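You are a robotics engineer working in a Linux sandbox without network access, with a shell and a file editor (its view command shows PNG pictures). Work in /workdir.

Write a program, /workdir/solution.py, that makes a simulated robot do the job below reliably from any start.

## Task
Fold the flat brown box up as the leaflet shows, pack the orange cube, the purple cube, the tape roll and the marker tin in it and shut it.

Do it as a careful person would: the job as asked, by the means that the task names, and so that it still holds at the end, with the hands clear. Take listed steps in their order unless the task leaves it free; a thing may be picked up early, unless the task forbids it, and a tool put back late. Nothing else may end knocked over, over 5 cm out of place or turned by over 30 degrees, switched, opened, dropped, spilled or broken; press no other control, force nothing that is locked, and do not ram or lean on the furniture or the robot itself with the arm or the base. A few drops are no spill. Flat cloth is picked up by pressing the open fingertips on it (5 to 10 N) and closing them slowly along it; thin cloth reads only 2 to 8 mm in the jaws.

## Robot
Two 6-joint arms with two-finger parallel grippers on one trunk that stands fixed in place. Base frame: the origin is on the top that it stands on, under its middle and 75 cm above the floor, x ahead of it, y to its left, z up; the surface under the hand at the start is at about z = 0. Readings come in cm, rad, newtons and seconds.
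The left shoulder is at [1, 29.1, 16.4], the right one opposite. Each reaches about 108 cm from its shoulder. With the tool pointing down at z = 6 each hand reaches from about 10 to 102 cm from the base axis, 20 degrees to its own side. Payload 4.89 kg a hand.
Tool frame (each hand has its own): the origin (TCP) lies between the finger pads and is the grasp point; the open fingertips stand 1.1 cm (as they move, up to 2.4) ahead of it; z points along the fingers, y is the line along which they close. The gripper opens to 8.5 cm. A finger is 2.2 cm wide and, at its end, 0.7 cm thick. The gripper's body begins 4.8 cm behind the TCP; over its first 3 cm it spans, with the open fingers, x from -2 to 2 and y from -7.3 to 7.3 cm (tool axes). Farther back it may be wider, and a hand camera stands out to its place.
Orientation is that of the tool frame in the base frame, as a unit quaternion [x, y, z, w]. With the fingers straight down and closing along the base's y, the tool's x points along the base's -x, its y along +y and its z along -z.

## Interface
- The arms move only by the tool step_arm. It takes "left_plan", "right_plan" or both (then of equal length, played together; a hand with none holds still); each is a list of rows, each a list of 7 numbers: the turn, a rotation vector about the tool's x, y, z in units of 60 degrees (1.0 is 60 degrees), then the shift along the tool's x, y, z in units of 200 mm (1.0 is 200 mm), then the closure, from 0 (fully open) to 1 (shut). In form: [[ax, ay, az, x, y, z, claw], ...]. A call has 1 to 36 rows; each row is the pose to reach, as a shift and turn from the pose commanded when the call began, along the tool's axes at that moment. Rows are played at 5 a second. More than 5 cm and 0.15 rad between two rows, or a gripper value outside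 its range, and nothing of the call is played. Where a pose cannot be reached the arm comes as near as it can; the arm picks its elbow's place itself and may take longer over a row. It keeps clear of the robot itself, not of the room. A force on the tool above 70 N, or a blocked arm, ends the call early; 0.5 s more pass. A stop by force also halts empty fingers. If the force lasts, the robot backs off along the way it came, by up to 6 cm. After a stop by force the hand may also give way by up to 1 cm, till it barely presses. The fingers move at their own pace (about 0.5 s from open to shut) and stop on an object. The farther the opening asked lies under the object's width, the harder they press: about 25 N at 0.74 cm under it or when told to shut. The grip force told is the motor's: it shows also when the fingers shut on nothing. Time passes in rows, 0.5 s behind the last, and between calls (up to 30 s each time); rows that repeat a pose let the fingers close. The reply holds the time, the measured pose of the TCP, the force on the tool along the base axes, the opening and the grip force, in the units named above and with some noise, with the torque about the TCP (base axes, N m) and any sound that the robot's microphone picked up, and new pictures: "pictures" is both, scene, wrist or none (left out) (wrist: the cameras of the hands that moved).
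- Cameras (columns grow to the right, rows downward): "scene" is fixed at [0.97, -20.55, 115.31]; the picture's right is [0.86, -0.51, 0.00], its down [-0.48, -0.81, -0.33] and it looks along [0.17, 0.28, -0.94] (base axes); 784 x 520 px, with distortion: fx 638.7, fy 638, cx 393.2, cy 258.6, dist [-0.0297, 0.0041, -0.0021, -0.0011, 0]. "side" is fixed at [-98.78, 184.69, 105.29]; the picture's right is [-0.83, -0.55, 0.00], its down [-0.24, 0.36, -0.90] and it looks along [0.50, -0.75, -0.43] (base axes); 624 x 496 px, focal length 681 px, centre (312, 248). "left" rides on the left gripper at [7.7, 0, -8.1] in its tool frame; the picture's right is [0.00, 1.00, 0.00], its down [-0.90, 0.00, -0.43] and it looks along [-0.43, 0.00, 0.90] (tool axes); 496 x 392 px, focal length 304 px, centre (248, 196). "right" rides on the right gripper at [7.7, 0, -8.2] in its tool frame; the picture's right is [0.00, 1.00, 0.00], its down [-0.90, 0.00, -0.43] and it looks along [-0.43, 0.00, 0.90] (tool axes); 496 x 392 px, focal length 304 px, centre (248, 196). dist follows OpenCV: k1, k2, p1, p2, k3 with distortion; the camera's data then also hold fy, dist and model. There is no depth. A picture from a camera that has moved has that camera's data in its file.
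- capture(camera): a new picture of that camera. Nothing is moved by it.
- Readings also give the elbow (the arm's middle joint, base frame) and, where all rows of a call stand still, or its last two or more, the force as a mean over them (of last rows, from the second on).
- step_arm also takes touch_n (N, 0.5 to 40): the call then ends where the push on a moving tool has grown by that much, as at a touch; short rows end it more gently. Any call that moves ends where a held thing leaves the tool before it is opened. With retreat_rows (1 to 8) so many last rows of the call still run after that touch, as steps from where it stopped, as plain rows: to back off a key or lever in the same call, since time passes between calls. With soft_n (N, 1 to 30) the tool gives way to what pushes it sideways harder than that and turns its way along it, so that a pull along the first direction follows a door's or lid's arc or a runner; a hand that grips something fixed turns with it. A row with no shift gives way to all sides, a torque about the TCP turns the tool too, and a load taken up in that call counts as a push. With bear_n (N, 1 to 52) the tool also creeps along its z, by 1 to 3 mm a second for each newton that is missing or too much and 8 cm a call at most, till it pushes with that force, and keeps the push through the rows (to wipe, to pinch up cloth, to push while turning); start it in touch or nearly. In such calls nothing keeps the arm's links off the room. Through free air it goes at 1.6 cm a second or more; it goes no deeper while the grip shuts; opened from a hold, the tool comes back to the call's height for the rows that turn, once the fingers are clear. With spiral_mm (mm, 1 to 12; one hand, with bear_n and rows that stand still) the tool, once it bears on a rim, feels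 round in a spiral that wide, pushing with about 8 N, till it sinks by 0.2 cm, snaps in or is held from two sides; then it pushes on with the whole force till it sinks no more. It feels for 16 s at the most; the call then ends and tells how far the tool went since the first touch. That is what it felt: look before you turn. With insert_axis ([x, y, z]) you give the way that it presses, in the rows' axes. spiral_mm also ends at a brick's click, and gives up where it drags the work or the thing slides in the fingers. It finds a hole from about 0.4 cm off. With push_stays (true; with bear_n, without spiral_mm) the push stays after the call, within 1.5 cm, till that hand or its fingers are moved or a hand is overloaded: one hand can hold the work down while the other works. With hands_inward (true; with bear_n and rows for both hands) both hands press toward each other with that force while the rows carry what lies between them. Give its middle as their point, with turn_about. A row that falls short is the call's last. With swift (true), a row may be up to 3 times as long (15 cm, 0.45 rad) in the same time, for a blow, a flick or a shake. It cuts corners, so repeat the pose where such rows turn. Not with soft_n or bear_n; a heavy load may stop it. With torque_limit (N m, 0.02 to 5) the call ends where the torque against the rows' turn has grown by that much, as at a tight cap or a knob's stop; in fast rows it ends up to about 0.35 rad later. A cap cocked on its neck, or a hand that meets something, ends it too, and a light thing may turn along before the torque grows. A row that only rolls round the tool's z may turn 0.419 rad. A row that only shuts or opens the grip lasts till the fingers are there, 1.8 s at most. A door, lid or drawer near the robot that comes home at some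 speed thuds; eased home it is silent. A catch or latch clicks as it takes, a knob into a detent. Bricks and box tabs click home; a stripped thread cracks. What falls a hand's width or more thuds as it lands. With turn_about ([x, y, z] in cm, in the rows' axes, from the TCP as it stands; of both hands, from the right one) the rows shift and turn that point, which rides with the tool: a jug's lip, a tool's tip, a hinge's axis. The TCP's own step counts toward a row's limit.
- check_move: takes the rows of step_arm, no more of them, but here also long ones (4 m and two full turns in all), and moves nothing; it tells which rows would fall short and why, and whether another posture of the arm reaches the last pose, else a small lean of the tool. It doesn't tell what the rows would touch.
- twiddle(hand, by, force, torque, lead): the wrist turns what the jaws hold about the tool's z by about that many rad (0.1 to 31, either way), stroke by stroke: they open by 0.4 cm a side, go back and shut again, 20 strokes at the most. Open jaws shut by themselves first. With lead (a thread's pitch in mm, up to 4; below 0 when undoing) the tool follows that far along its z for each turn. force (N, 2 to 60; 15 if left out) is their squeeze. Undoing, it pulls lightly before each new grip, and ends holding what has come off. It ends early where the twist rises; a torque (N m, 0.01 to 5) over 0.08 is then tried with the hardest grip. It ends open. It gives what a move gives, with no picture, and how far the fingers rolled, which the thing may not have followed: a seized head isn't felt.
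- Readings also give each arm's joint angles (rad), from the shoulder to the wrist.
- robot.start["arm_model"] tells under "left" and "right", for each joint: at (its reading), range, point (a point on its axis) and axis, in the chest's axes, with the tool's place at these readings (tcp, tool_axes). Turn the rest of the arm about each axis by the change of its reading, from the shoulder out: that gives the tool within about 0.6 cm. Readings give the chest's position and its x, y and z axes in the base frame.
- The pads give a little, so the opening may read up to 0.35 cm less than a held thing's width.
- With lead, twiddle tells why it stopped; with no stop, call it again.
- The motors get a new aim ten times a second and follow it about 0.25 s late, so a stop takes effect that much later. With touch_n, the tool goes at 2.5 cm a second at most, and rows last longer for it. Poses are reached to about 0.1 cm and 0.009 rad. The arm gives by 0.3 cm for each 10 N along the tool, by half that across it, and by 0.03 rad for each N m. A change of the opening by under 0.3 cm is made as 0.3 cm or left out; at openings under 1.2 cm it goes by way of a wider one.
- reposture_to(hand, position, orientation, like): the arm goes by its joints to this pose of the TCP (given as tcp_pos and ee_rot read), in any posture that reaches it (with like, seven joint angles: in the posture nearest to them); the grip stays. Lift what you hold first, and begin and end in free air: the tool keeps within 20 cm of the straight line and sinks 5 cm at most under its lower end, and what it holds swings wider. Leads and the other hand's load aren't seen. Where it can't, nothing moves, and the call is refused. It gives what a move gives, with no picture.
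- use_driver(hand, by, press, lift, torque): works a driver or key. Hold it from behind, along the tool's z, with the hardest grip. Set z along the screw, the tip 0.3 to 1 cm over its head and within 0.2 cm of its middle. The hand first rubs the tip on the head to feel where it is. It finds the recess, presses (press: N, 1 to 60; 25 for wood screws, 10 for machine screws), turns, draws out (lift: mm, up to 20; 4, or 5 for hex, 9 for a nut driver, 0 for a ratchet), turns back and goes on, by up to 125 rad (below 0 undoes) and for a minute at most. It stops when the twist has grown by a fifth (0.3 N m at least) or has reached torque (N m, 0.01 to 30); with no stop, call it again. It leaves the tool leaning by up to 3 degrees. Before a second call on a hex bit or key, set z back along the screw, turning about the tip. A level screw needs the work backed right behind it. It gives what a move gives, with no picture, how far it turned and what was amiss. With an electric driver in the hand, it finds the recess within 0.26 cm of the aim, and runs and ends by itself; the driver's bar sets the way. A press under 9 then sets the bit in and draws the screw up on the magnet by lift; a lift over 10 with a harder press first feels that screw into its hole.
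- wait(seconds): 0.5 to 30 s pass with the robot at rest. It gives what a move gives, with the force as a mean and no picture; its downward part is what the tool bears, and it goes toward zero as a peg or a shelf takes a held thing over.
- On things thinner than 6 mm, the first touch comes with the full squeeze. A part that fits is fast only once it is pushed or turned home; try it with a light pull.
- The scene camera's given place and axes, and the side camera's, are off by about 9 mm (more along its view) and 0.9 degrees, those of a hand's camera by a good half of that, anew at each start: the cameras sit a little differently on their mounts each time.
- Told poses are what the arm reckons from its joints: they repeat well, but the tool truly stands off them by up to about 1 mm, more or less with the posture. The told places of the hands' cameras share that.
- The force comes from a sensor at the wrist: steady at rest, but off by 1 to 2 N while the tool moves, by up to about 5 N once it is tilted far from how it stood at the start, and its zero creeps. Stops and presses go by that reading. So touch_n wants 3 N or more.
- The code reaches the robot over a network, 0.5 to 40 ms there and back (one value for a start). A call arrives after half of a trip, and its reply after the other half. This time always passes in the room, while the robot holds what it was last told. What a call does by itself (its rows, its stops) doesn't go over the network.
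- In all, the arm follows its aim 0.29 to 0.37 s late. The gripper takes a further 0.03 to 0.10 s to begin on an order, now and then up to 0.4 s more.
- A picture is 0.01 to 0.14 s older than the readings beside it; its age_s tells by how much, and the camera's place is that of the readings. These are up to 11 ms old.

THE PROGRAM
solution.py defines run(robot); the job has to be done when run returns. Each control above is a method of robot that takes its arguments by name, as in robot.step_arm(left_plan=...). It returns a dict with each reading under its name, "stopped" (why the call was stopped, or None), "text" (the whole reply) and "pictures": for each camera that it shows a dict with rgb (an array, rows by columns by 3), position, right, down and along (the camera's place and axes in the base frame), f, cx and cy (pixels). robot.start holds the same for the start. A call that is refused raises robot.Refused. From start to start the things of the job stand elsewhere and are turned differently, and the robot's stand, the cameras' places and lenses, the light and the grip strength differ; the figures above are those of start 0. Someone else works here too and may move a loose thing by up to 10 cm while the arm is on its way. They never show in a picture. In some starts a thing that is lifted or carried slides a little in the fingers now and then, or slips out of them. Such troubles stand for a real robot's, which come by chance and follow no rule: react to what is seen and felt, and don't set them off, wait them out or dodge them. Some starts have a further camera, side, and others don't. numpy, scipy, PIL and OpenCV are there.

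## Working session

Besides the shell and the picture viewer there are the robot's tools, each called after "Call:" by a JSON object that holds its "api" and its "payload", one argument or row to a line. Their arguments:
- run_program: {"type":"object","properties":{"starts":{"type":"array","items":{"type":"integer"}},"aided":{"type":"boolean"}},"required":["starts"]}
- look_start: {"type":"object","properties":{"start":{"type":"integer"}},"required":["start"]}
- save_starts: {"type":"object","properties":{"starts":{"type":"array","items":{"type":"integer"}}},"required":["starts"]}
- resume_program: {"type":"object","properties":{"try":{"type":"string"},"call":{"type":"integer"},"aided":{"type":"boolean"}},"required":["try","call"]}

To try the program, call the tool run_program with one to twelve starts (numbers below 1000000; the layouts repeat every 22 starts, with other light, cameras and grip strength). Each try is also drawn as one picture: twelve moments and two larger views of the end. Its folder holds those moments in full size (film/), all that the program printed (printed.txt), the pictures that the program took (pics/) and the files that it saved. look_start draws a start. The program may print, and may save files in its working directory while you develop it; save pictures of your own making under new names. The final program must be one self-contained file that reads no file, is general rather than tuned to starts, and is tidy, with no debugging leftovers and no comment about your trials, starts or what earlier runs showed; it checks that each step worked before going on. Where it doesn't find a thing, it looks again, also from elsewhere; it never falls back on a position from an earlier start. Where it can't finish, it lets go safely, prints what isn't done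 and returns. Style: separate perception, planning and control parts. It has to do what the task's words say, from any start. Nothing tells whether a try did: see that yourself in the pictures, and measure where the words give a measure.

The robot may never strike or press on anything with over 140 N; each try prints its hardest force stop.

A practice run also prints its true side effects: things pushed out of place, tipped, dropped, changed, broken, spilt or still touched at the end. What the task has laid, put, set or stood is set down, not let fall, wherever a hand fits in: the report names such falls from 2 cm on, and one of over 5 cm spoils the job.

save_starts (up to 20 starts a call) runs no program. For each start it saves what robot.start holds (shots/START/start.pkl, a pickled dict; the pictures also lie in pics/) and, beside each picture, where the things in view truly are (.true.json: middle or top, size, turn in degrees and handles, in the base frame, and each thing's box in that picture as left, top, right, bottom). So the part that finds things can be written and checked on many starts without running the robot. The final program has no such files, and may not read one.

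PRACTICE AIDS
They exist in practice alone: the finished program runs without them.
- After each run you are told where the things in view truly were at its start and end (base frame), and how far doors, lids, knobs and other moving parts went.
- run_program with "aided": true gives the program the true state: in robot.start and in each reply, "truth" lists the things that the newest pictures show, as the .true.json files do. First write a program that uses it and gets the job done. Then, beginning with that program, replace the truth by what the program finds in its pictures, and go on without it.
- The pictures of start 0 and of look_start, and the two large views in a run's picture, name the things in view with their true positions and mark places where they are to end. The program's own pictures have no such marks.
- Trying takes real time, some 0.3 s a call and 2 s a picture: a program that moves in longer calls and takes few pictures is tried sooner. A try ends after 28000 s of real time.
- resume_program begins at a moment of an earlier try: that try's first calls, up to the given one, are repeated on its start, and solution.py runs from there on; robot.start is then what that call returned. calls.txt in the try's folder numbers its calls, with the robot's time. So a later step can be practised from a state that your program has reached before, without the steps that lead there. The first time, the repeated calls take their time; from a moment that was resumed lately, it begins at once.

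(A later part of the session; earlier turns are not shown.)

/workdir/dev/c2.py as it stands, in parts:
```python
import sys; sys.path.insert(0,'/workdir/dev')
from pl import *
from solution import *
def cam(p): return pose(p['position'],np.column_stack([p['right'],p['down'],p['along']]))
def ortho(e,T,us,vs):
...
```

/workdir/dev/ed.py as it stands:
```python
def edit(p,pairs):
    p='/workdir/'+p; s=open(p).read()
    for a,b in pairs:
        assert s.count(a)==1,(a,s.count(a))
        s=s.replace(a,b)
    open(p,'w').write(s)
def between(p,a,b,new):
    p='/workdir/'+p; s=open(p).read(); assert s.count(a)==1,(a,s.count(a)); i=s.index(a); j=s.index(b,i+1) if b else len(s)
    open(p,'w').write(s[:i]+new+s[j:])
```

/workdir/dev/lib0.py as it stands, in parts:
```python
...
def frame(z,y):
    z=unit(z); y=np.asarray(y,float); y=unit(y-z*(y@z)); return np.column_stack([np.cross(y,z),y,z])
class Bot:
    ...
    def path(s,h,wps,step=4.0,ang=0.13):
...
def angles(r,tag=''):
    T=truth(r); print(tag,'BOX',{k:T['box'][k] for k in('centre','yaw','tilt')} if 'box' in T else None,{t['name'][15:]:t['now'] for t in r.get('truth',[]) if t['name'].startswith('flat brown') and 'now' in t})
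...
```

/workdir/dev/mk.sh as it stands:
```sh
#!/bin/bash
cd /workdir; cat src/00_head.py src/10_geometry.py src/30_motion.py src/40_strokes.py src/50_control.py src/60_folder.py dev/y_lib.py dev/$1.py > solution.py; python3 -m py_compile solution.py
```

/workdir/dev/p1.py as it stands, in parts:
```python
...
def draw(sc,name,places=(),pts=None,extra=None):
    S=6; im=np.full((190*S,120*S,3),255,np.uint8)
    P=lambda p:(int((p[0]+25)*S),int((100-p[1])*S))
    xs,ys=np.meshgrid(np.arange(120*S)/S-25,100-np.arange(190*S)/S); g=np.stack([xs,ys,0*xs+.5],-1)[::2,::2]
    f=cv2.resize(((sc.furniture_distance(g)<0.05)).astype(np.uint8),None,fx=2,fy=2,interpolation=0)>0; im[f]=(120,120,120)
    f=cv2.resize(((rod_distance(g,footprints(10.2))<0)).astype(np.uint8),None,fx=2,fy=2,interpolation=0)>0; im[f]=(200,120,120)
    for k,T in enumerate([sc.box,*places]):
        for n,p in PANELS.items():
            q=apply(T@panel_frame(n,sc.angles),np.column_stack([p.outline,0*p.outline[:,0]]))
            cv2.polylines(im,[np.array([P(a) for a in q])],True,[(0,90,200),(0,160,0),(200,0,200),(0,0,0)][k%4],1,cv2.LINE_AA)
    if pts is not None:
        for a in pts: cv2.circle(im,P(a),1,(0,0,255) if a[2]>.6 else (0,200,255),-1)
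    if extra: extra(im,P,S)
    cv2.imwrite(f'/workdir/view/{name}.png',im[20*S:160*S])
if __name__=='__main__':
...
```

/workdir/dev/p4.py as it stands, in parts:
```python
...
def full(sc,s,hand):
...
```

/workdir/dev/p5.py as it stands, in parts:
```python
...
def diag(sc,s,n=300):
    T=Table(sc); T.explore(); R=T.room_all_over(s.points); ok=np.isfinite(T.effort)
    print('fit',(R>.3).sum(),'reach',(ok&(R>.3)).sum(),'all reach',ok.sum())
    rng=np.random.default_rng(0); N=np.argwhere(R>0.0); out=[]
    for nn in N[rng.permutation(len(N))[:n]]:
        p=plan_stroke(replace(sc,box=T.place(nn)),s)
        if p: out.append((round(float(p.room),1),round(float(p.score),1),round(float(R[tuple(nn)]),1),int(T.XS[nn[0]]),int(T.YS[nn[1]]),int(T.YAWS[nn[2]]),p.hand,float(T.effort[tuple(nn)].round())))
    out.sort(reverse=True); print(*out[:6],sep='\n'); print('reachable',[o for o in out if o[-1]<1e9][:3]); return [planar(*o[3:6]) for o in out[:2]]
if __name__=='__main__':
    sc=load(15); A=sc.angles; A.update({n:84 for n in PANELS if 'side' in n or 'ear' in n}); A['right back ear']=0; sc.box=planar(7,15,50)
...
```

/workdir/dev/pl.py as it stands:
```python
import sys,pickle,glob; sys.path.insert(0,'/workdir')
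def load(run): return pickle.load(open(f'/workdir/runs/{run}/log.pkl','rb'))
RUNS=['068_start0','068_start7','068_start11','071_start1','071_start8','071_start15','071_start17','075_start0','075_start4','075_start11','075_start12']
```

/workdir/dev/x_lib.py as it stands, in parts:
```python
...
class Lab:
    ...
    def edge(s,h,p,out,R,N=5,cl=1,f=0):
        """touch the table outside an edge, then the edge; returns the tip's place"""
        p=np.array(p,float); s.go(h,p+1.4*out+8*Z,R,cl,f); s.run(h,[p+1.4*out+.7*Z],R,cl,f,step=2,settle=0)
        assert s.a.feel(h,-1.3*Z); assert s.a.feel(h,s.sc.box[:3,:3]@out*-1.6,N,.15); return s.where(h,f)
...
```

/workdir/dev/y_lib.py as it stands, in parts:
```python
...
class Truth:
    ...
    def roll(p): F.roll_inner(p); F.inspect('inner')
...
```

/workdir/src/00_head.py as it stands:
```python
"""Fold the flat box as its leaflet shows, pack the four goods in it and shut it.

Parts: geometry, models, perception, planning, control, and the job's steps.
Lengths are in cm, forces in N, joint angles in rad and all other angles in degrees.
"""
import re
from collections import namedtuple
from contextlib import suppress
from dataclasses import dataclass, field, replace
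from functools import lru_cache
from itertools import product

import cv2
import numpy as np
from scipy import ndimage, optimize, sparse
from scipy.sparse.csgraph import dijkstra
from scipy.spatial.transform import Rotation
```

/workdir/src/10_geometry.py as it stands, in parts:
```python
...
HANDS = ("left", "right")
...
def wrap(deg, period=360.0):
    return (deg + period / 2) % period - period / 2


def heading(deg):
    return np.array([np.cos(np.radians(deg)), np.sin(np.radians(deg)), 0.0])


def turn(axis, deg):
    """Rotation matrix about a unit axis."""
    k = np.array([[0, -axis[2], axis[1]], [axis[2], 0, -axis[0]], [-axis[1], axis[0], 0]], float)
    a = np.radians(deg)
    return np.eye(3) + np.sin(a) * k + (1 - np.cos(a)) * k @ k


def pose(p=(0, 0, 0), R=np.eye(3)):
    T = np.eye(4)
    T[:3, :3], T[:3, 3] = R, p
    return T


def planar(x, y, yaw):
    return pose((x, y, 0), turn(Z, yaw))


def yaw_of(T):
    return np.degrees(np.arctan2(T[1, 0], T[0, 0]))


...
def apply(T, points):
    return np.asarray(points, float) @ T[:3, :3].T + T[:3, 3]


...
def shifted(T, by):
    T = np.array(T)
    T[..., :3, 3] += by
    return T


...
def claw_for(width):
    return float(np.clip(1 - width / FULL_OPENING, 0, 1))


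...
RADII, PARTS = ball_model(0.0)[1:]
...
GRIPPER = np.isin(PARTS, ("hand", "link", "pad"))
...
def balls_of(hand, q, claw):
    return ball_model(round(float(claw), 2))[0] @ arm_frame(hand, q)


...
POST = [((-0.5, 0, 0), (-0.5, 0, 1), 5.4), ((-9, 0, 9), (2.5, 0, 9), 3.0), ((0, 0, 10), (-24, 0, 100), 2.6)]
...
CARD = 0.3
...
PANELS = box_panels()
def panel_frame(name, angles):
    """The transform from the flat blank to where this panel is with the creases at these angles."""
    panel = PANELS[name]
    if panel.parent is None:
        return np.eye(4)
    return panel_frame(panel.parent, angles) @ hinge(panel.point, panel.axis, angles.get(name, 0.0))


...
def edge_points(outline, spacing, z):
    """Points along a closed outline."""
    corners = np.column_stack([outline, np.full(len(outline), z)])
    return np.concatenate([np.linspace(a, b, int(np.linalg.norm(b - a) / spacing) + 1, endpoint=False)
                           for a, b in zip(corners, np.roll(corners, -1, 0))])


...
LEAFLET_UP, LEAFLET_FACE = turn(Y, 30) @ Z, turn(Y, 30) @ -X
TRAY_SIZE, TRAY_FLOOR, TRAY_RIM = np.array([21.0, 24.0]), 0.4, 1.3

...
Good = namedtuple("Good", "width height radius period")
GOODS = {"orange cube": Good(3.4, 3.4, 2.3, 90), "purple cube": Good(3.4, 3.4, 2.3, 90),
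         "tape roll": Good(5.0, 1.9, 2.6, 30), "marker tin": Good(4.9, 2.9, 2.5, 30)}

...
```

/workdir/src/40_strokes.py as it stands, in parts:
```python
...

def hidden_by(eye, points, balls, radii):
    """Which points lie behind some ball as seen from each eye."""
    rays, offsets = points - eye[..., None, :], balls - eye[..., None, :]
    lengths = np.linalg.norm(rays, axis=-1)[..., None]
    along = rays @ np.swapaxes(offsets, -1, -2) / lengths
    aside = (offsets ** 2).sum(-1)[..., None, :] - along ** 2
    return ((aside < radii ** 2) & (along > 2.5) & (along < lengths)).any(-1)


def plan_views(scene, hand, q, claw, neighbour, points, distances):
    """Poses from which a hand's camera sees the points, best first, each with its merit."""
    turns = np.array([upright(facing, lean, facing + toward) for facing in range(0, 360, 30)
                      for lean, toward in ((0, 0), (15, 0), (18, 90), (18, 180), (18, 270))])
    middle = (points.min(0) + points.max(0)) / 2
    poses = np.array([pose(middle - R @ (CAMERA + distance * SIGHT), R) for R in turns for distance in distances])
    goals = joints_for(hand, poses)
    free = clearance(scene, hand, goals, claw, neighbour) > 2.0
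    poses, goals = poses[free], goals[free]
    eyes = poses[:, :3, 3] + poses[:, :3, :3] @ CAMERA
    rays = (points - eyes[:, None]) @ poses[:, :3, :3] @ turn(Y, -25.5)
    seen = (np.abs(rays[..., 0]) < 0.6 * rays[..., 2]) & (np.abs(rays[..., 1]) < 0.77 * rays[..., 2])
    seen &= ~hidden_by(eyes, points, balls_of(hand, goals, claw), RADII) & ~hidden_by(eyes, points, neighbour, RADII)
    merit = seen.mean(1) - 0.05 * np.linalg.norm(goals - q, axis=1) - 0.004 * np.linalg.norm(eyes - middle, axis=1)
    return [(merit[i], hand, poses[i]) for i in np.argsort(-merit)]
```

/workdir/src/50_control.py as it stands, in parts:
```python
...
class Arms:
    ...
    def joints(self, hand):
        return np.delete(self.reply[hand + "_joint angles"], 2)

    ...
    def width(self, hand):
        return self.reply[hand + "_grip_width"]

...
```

View /workdir/view/a.png

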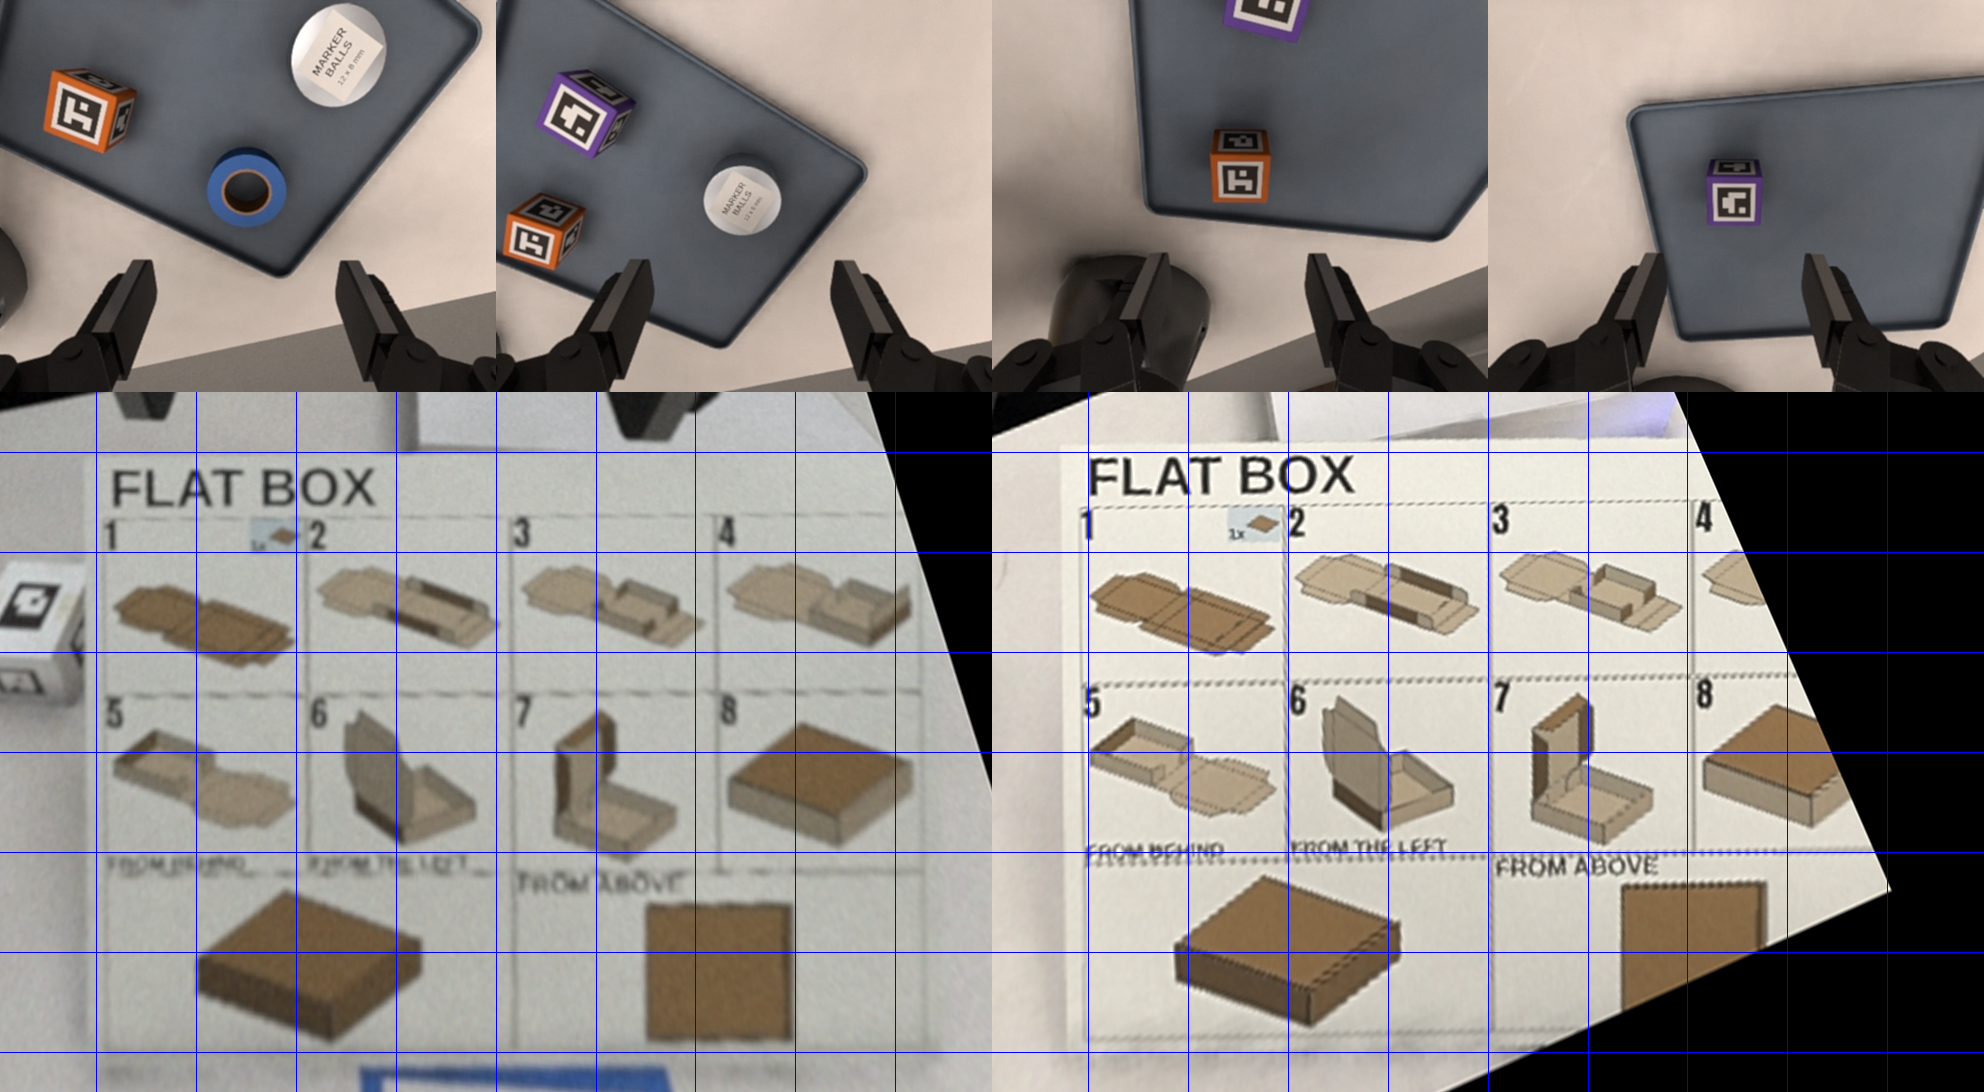

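```bash
cd /workdir; cat > src/20_perception.py <<'E'
# ======================================================================================
# Perception: pictures
# ======================================================================================
POST_BALLS = np.concatenate([np.linspace([*a, radius], [*b, radius], 2 + int(np.linalg.norm(np.subtract(b, a)) / 2.5))
                             for a, b, radius in POST])


def hidden_by(eye, points, balls, radii):
    """Which points lie behind some ball as seen from each eye."""
    rays, offsets = points - eye[..., None, :], balls - eye[..., None, :]
    lengths = np.linalg.norm(rays, axis=-1)[..., None]
    along = rays @ np.swapaxes(offsets, -1, -2) / lengths
    aside = (offsets ** 2).sum(-1)[..., None, :] - along ** 2
    return ((aside < radii ** 2) & (along > 2.5) & (along < lengths)).any(-1)


def grown(mask, pixels):
    """A mask grown, or shrunk, by so many pixels."""
    disc = cv2.getStructuringElement(cv2.MORPH_ELLIPSE, (2 * abs(pixels) + 1,) * 2)
    return (cv2.dilate if pixels > 0 else cv2.erode)(mask.astype(np.uint8), disc) > 0


class Sight:
    """A picture from a hand's camera: its pose, its colours against the table's, and what the robot hides."""

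    def __init__(self, hand, picture, mount, arm_balls, neutral=None):
        self.hand, rgb = hand, picture["rgb"]
        self.pose = pose(picture["position"], np.column_stack([picture[k] for k in ("right", "down", "along")])) @ mount
        self.f, self.centre = picture["f"], np.array([picture["cx"], picture["cy"]], np.float32)
        if picture.get("dist") is not None:
            lens = lambda fy: np.array([[self.f, 0, self.centre[0]], [0, fy, self.centre[1]], [0, 0, 1]])
            rgb = cv2.undistort(rgb, lens(picture["fy"]), np.array(picture["dist"], float), None, lens(self.f))
        self.hidden = self.robot_mask(rgb.shape[:2], arm_balls)
        red, green, blue = np.moveaxis(np.log(cv2.GaussianBlur(rgb.astype(np.float32), (0, 0), 0.8) + 4), -1, 0)
        light, tints = (red + green + blue) / 3, np.array([red - blue, green - (red + blue) / 2])
        white = np.percentile(light[~self.hidden], 85)
        self.neutral = np.median(tints[:, ~self.hidden & (light > white - 0.1)], 1) if neutral is None else neutral
        self.light, (self.warmth, self.greenness) = light - white, tints - self.neutral[:, None, None]

    def robot_mask(self, shape, arm_balls):
        rows, columns = np.mgrid[1.5:shape[0]:4, 1.5:shape[1]:4]
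        rays = np.stack([columns - self.centre[0], rows - self.centre[1], self.f + 0 * rows], -1).reshape(-1, 3)
        balls = np.concatenate([*arm_balls, POST_BALLS[:, :3]])
        radii = np.concatenate([RADII + 0.3 + 0.7 * ~GRIPPER] * len(arm_balls) + [POST_BALLS[:, 3] + 1.0])
        mask = hidden_by(self.pose[:3, 3], apply(self.pose, rays), balls, radii).reshape(rows.shape)
        return grown(cv2.resize(mask.astype(np.uint8), shape[::-1], interpolation=cv2.INTER_NEAREST), 4)

    def local(self, points):
        return (points - self.pose[:3, 3]) @ self.pose[:3, :3]

    def pixels(self, local):
        return local[..., :2] * (self.f / np.maximum(local[..., 2:], 0.5)) + self.centre

    def read(self, image, pixels):
        """The image's values at some pixels; zero beyond its border."""
        padded, at = np.pad(image, 1), np.clip(pixels + 1.5, 0, np.add(image.shape[::-1], 1)).astype(int)
        return padded[at[..., 1], at[..., 0]]

    def shadow(self, solids):
        """The mask that some convex solids cover, each given by points on its edges."""
        mask = np.zeros(self.hidden.shape, np.uint8)
        for points in map(self.local, solids):
            points = points[points[:, 2] > 2]
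            if len(points) > 2:
                cv2.fillConvexPoly(mask, cv2.convexHull((4 * self.pixels(points)).round().astype(np.int32)), 1, shift=2)
        return mask > 0

    def evidence(self, mask, unknown=False):
        """+1 where the mask holds, -1 where it does not, and 0 where that cannot be seen."""
        return (2 * mask.astype(np.float32) - 1) * ~(self.hidden | unknown)


# ======================================================================================
# Perception: finding things by their colours
# ======================================================================================
# A pattern is a set of points on and around a thing, each with a sign: whether its colour shows there.
Pattern = namedtuple("Pattern", "points signs colour")


def ring(radii, z, count, square=False):
    """Points on an ellipse or a rectangle."""
    around = np.array([heading(deg)[:2] for deg in np.linspace(0, 360, count, endpoint=False)])
    around = np.clip(around * 1.5, -1, 1) if square else around
    return np.column_stack([around * radii, np.full(count, z)])


def pattern(on, off, colour):
    on, off = np.concatenate(on), np.concatenate(off)
    return Pattern(np.concatenate([on, off]), np.repeat([1 / len(on), -1 / len(off)], [len(on), len(off)]) / 2, colour)


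def leaflet_pattern():
    """The leaflet's four pictures in full brown."""
    board = np.array([-Y, LEAFLET_UP, LEAFLET_FACE])
    prints = [(-9.8, 4.7, 5.2, 3.3), (10.5, 4.5, 3.8, 3.7), (-15.1, 21.6, 4.0, 1.5), (15.6, 14.3, 4.0, 2.1)]
    rings = lambda wider: [(ring(np.add(half, wider), 0, 12) + [u, v, 0]) @ board for u, v, *half in prints]
    return pattern(rings(-1.0), rings(1.2), lambda sight: sight.warmth > 0.3)


def cube_pattern(colour):
    return pattern([ring(1.55, 3.4, 24, True)], [ring(1.0, 3.4, 16, True), ring(2.2, 3.4, 8, True)], colour)


PATTERNS = {
    "leaflet": leaflet_pattern(),
    "tray": pattern([ring(TRAY_SIZE / 2 - 1.2, 0.8, 36, True)], [ring(TRAY_SIZE / 2 + 1.5, 0.8, 36, True)],
                    lambda sight: (sight.warmth < -0.12) & (sight.light < -0.4)),
    "orange cube": cube_pattern(lambda sight: sight.warmth - 2 * sight.greenness > 0.8),
    "purple cube": cube_pattern(lambda sight: (sight.greenness < -0.17) & (sight.warmth < 0.1)),
    "tape roll": pattern([ring(2.1, 1.9, 16), ring(1.8, 1.9, 16)], [ring(1.1, 1.9, 16), ring(3.0, 1.9, 16)],
                         lambda sight: sight.warmth < -0.6),
    "marker tin": pattern([ring(2.1, 2.9, 16), ring(1.4, 2.9, 16)], [ring(2.9, 2.9, 16), ring(3.4, 2.9, 16)],
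                          lambda sight: (sight.light > -0.5) & (np.abs(sight.warmth) < 0.17)),
}


def lattice_scores(sights, images, points, signs, frame, axes):
    """How well signed points agree with the sights' evidence in each pose of a lattice (x, y, yaw) about a frame."""
    offsets = np.stack(np.meshgrid(axes[0], axes[1], [0], indexing="ij"), -1).reshape(-1, 1, 3)
    scores = np.zeros((len(offsets), len(axes[2])))
    for (sight, image), (k, yaw) in product(zip(sights, images), enumerate(axes[2])):
        turned = sight.local(apply(frame, points @ turn(Z, yaw).T)).astype(np.float32)
        scores[:, k] += sight.read(image, sight.pixels(turned + (offsets @ sight.pose[:3, :3]).astype(np.float32))) @ signs
    return scores.reshape([len(axis) for axis in axes])


def best_poses(sights, images, points, signs, frame, spans, steps, count=1):
    """The poses at the highest peaks of those scores."""
    axes = [step * np.arange(-(span // step), span // step + 1) for span, step in zip(spans, steps)]
    scores = lattice_scores(sights, images, points, signs, frame, axes)
    peaks = np.argwhere(scores == ndimage.maximum_filter(scores, 5))
    peaks = peaks[np.argsort(-scores[tuple(peaks.T)], kind="stable")[:count]]
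    return [shifted(frame, [axes[0][i], axes[1][j], 0]) @ planar(0, 0, axes[2][k]) for i, j, k in peaks]


def find_pattern(sights, name, frame, spans, steps):
    """The pose of a thing near a frame, and how well it matches (up to 1) in the sights that show it."""
    points, signs, colour = PATTERNS[name]
    images, best = [sight.evidence(colour(sight)) for sight in sights], (None, -1.0)
    soft = lambda cm: [cv2.GaussianBlur(image, (0, 0), cm * sight.f / sight.pose[2, 3]) for sight, image in zip(sights, images)]
    for rough in best_poses(sights, soft(steps[0] / 4), points, signs, frame, spans, steps, 3):
        fine = best_poses(sights, soft(steps[0] / 4), points, signs, rough, np.minimum(spans, steps), np.divide(steps, 5))[0]
        values = np.array([sight.read(image, sight.pixels(sight.local(apply(fine, points)))) for sight, image in zip(sights, images)])
        seen = np.abs(values) @ np.abs(signs)
        match = (values @ signs)[seen > 0.6].sum() / max(seen[seen > 0.6].sum(), 0.8)
        best = max(best, (fine, match), key=lambda entry: entry[1])
    return best


# ======================================================================================
# Perception: the box, by its outline against the table
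# ======================================================================================
SLABS = {name: np.concatenate([edge_points(panel.outline, 3.0, z) for z in (0, CARD)]) for name, panel in PANELS.items()}
Outline = namedtuple("Outline", "sight evidence distance")
Fit = namedtuple("Fit", "box angles mounts agreement length overlap")


def lineage(name):
    return [name] + lineage(PANELS[name].parent) if name else []


def card_outline(sight, leaflet):
    """Where a sight shows card, and each pixel's signed distance from the card's edge."""
    card = grown(grown(sight.warmth > 0.17, 1), -1)
    unknown = sight.hidden | (sight.shadow([apply(leaflet, LEAFLET_SOLID)]) if leaflet is not None else False)
    card = card[tuple(ndimage.distance_transform_edt(unknown, return_distances=False, return_indices=True))]
    depth = lambda mask: np.clip(cv2.distanceTransform(mask.astype(np.uint8), cv2.DIST_L2, 5) - 0.5, 0, 300)
    return Outline(sight, sight.evidence(card, unknown), cv2.GaussianBlur(depth(~card) - depth(card), (0, 0), 1.0))


def rim_misfits(outline, slabs):
    """Points on the model's outline in a sight: their places, their panels' numbers, the normals of the planes
    that graze them from the camera, and how far (cm) they lie outside the card that is seen."""
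    sight, parts = outline.sight, []
    for number, corners in enumerate(map(sight.local, slabs)):
        corners = corners[corners[:, 2] > 2]
        if len(corners) > 2:
            hull = corners[cv2.convexHull(sight.pixels(corners).astype(np.float32), returnPoints=False)[:, 0]]
            sides = np.roll(hull, -1, 0) - hull
            counts = (np.linalg.norm(sides, axis=1) / 0.5).round().astype(int)
            side = np.repeat(np.arange(len(hull)), counts)
            share = (np.arange(len(side)) - (np.cumsum(counts) - counts)[side] + 0.5) / counts[side]
            parts.append(np.column_stack([hull[side] + share[:, None] * sides[side], np.cross(sides, hull)[side], 0 * side + number]))
    parts = np.concatenate(parts or [np.zeros((0, 7))])
    points, normals = parts[:, :3], parts[:, 3:6] / (np.linalg.norm(parts[:, 3:5], axis=1, keepdims=True) + 1e-9)
    pixels, scale, covered = sight.pixels(points), points[:, 2] / sight.f, sight.shadow(slabs)
    beyond = pixels + normals[:, :2] * (2.0 + 0.4 / scale[:, None])
    kept = (sight.read(outline.evidence, pixels) != 0) & (sight.read(outline.evidence, beyond) != 0) & ~sight.read(covered, beyond)
    misfits = ndimage.map_coordinates(outline.distance, pixels[kept].T[::-1], order=1, mode="nearest") * scale[kept]
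    return apply(sight.pose, points[kept]), parts[kept, 6].astype(int), normals[kept] @ sight.pose[:3, :3].T, misfits, scale[kept]


def fit_box(outlines, box, angles, spreads, sway=10.0, loose_mounts=False):
    """Fits the box's outline to what is seen. Its pose may change by about `sway`, the creases in `spreads` by
    about so many degrees, and the hand cameras' mounts if they are loose. The card's edge may seem a little off."""
    names, told = list(spreads), [outline.sight.pose for outline in outlines]
    carried = np.array([[name in lineage(panel) for name in names] for panel in PANELS], float)
    priors = np.array([sway, sway, 3 * sway, 0.7, *spreads.values()] + [0.5 if loose_mounts else 1e-6] * 12)
    x, rad = np.zeros(len(priors)), np.pi / 180
    for reach in (3.0, 3.0, 2.0, 1.5, 1.0, 0.7, 0.5, 0.4, 0.3, 0.25, 0.2, 0.2, 0.2):
        placed = shifted(box, [*x[:2], 0]) @ planar(0, 0, x[2])
        bent = {**angles, **{name: angles[name] + change for name, change in zip(names, x[4:])}}
        mounts = {hand: pose(m[:3], Rotation.from_rotvec(rad * m[3:]).as_matrix()) for hand, m in zip(HANDS, x[-12:].reshape(2, 6))}
        frames = {name: placed @ panel_frame(name, bent) for name in PANELS}
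        slabs, rows, misfits = [apply(frames[name], SLABS[name]) for name in PANELS], [], []
        for outline, start in zip(outlines, told):
            eye = outline.sight.pose = start @ mounts[outline.sight.hand]
            points, panels, normals, misfit, scale = rim_misfits(outline, slabs)
            about = lambda point: rad * np.cross(points - point, normals)
            creases = [about(apply(frames[name], PANELS[name].point)) @ frames[name][:3, :3] @ PANELS[name].axis for name in names]
            camera = -np.column_stack([normals @ eye[:3, :3], about(eye[:3, 3]) @ eye[:3, :3]])
            rows.append(np.column_stack([normals[:, :2], about(placed[:3, 3])[:, 2], scale,
                                         np.reshape(creases, (len(names), len(points))).T * carried[panels],
                                         *(camera * (outline.sight.hand == hand) for hand in HANDS)]))
            misfits.append(misfit + scale * x[3])
        rows, misfits = np.concatenate(rows), np.concatenate(misfits)
        weighted = rows.T / (1 + (misfits / reach) ** 2) ** 2 / max(0.3, reach) ** 2
        x -= np.linalg.solve(weighted @ rows + np.diag(priors ** -2), weighted @ misfits + x / priors ** 2)
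    overlap = sum(outline.evidence[outline.sight.shadow(slabs)].sum() for outline in outlines)
    for outline, start in zip(outlines, told):
        outline.sight.pose = start
    card = sum((outline.evidence > 0).sum() for outline in outlines)
    return Fit(placed, bent, mounts, (np.abs(misfits) < 0.35).sum() / max(len(misfits), 1), len(misfits) / 2, overlap / max(card, 1))


def box_candidates(outlines, angles, frame, spans, count):
    """Poses near a frame in which the box would cover much of the card that is seen."""
    points = np.concatenate([apply(panel_frame(name, angles), edge_points(middle + share * (panel.outline - middle), 5.0, CARD))
                             for name, panel in PANELS.items() for middle in [panel.outline.mean(0)]
                             for share in ((0.85, 0.4) if name in ("floor", "lid") else (0.6,))])
    return best_poses([outline.sight for outline in outlines], [outline.evidence for outline in outlines],
                      points, np.ones(len(points)), frame, spans, (2, 2, 8), count)


E
python3 - <<'E'
import sys; sys.path.insert(0,'/workdir/dev')
from ed import *
between('src/40_strokes.py','def hidden_by(','def plan_views(','')
edit('src/10_geometry.py',[("TRAY_SIZE, TRAY_FLOOR,","""LEAFLET_SOLID = np.concatenate([edge_points(np.array([(x0, -22.5), (x0, 22.5), (x1, 22.5), (x1, -22.5)]), 4.0, z)
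                                for z, x0, x1 in ((0, -1.0, 20.3), (27.5, 14.5, 20.3))])
TRAY_SIZE, TRAY_FLOOR,""")])
E
sed -i 's#src/10_geometry.py #src/10_geometry.py src/20_perception.py #' dev/mk.sh
cat > dev/mkp.sh <<'E'
#!/bin/bash
cd /workdir; cat src/00_head.py src/10_geometry.py src/20_perception.py src/30_motion.py src/40_strokes.py > dev/pp.py
E
chmod +x dev/mkp.sh; dev/mkp.sh
cat > dev/c3.py <<'E'
import sys,time; sys.path.insert(0,'/workdir/dev')
from pl import *
from pp import *
np.set_printoptions(precision=2,suppress=True,linewidth=220)
def sight(e,mounts=None,neutral=None):
    p=dict(e['pic']); p['rgb']=cv2.imdecode(p['rgb'],1); r=e['reply']
    balls=[balls_of(h,np.delete(r[h+'_joint angles'],2),claw_for(r[h+'_grip_width'])) for h in HANDS]
    s=Sight(e['hand'],p,mounts[e['hand']] if mounts else np.eye(4),balls,neutral.get(e['hand']) if neutral is not None else None); s.rgb=p['rgb']
    if neutral is not None: neutral.setdefault(e['hand'],s.neutral)
    return s
def xyz(T): return np.array([*T[:2,3],yaw_of(T)])
def err(T,G,period=360): d=np.linalg.inv(G)@T; return np.array([*d[:2,3],wrap(yaw_of(d),period)])
def draw(o,fit,txt=''):
    s=o.sight; im=np.clip(s.rgb[...,::-1]*min(2,235/np.percentile(s.rgb,99)),0,255).astype('u1').copy(); im[o.evidence==0]=im[o.evidence==0]//2+np.array([40,0,0],'u1')
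    c=o.evidence>0; im[c&~grown(c,-1)]=(255,255,0)
    if fit is not None:
        slabs=[apply(fit.box@panel_frame(n,fit.angles),SLABS[n]) for n in PANELS]; P,_,_,m,_=rim_misfits(o,slabs)
        for p,d in zip(s.pixels(s.local(P)),m): cv2.circle(im,tuple(p.round().astype(int).tolist()),1,(0,255,0) if abs(d)<.35 else (0,0,255),-1)
    cv2.putText(im,txt,(4,14),0,0.5,(0,255,255),1); return im
def sheet(ims,name,cols=4,sc=.95):
    ims=[cv2.resize(i,None,fx=sc,fy=sc,interpolation=cv2.INTER_AREA) for i in ims]; ims+=[0*ims[0]]*(-len(ims)%cols)
    cv2.imwrite(f'/workdir/view/{name}.png',np.vstack([np.hstack(ims[k:k+cols]) for k in range(0,len(ims),cols)]))
FLAT=dict.fromkeys(PANELS,0.0)
if __name__=='__main__':
  for r in sys.argv[1:] or RUNS:
    L=load(r); N={}; es=[e for e in L if e['tag']=='survey']
    if not es: continue
    t=time.time(); S=[sight(e,None,N) for e in es]; g=L[len(es)]; t1=time.time()
    lf,m=find_pattern(S,'leaflet',planar(42,0,0),(24,42,45),(1.5,1.5,5)); t2=time.time()
    tr,mt=find_pattern(S,'tray',planar(28,0,0),(30,85,90),(2,2,9)); t3=time.time()
    print(r,len(S),'leaflet',err(lf,g['leaflet']),round(m,2),'tray',xyz(tr),xyz(g['tray']) if g['tray'] is not None else None,round(mt,2),np.diff([t,t1,t2,t3]))
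    for n in GOODS:
        T,m=find_pattern(S,n,tr,(16,16,45*('cube' in n)),(.6,.6,10)); print('   ',n,err(T,g['goods'][n],90) if n in g['goods'] else xyz(T),round(m,2),end='')
    t4=time.time(); O=[card_outline(s,lf) for s in S]; C=box_candidates(O,FLAT,planar(25,0,0),(26,50,180),4); t5=time.time()
    F=[fit_box(O,c,FLAT,{}) for c in C]; f=max(F,key=lambda f:f.overlap); t6=time.time(); f2=fit_box(O,f.box,FLAT,{},loose_mounts=True)
    print('\n    box',[round(k.overlap,2) for k in F],err(f.box,g['box']),round(f.agreement,2),'calib',err(f2.box,g['box']),round(f2.agreement,2),round(f2.overlap,3),np.diff([t3,t4,t5,t6]),flush=True)
    for s in S: s.pose=s.pose@f2.mounts[s.hand]
    sheet([draw(o,f2) for o in O],'a')
E
OMP_NUM_THREADS=1 python3 dev/c3.py 075_start4
```

```text
075_start4 10 leaflet [-0.07 -0.09  0.  ] 0.75 tray [ 22.  -16.8 -36. ] [ 22.1 -17.2 145. ] 0.98 [0.22 1.28 1.48]
    orange cube [0.45 0.6  4.  ] 0.48    purple cube [ 0.56 -0.21  2.  ] 0.33    tape roll [ 0.31  0.12 -1.  ] 0.36    marker tin [ 0.64 -0.38 -1.  ] 0.77
    box [np.float64(0.85), np.float64(0.89), np.float64(0.83), np.float64(0.26)] [0.35 0.72 1.53] 0.57 calib [-0.04  0.1  -0.24] 0.99 0.93 [1.25 3.13 1.  ]
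```

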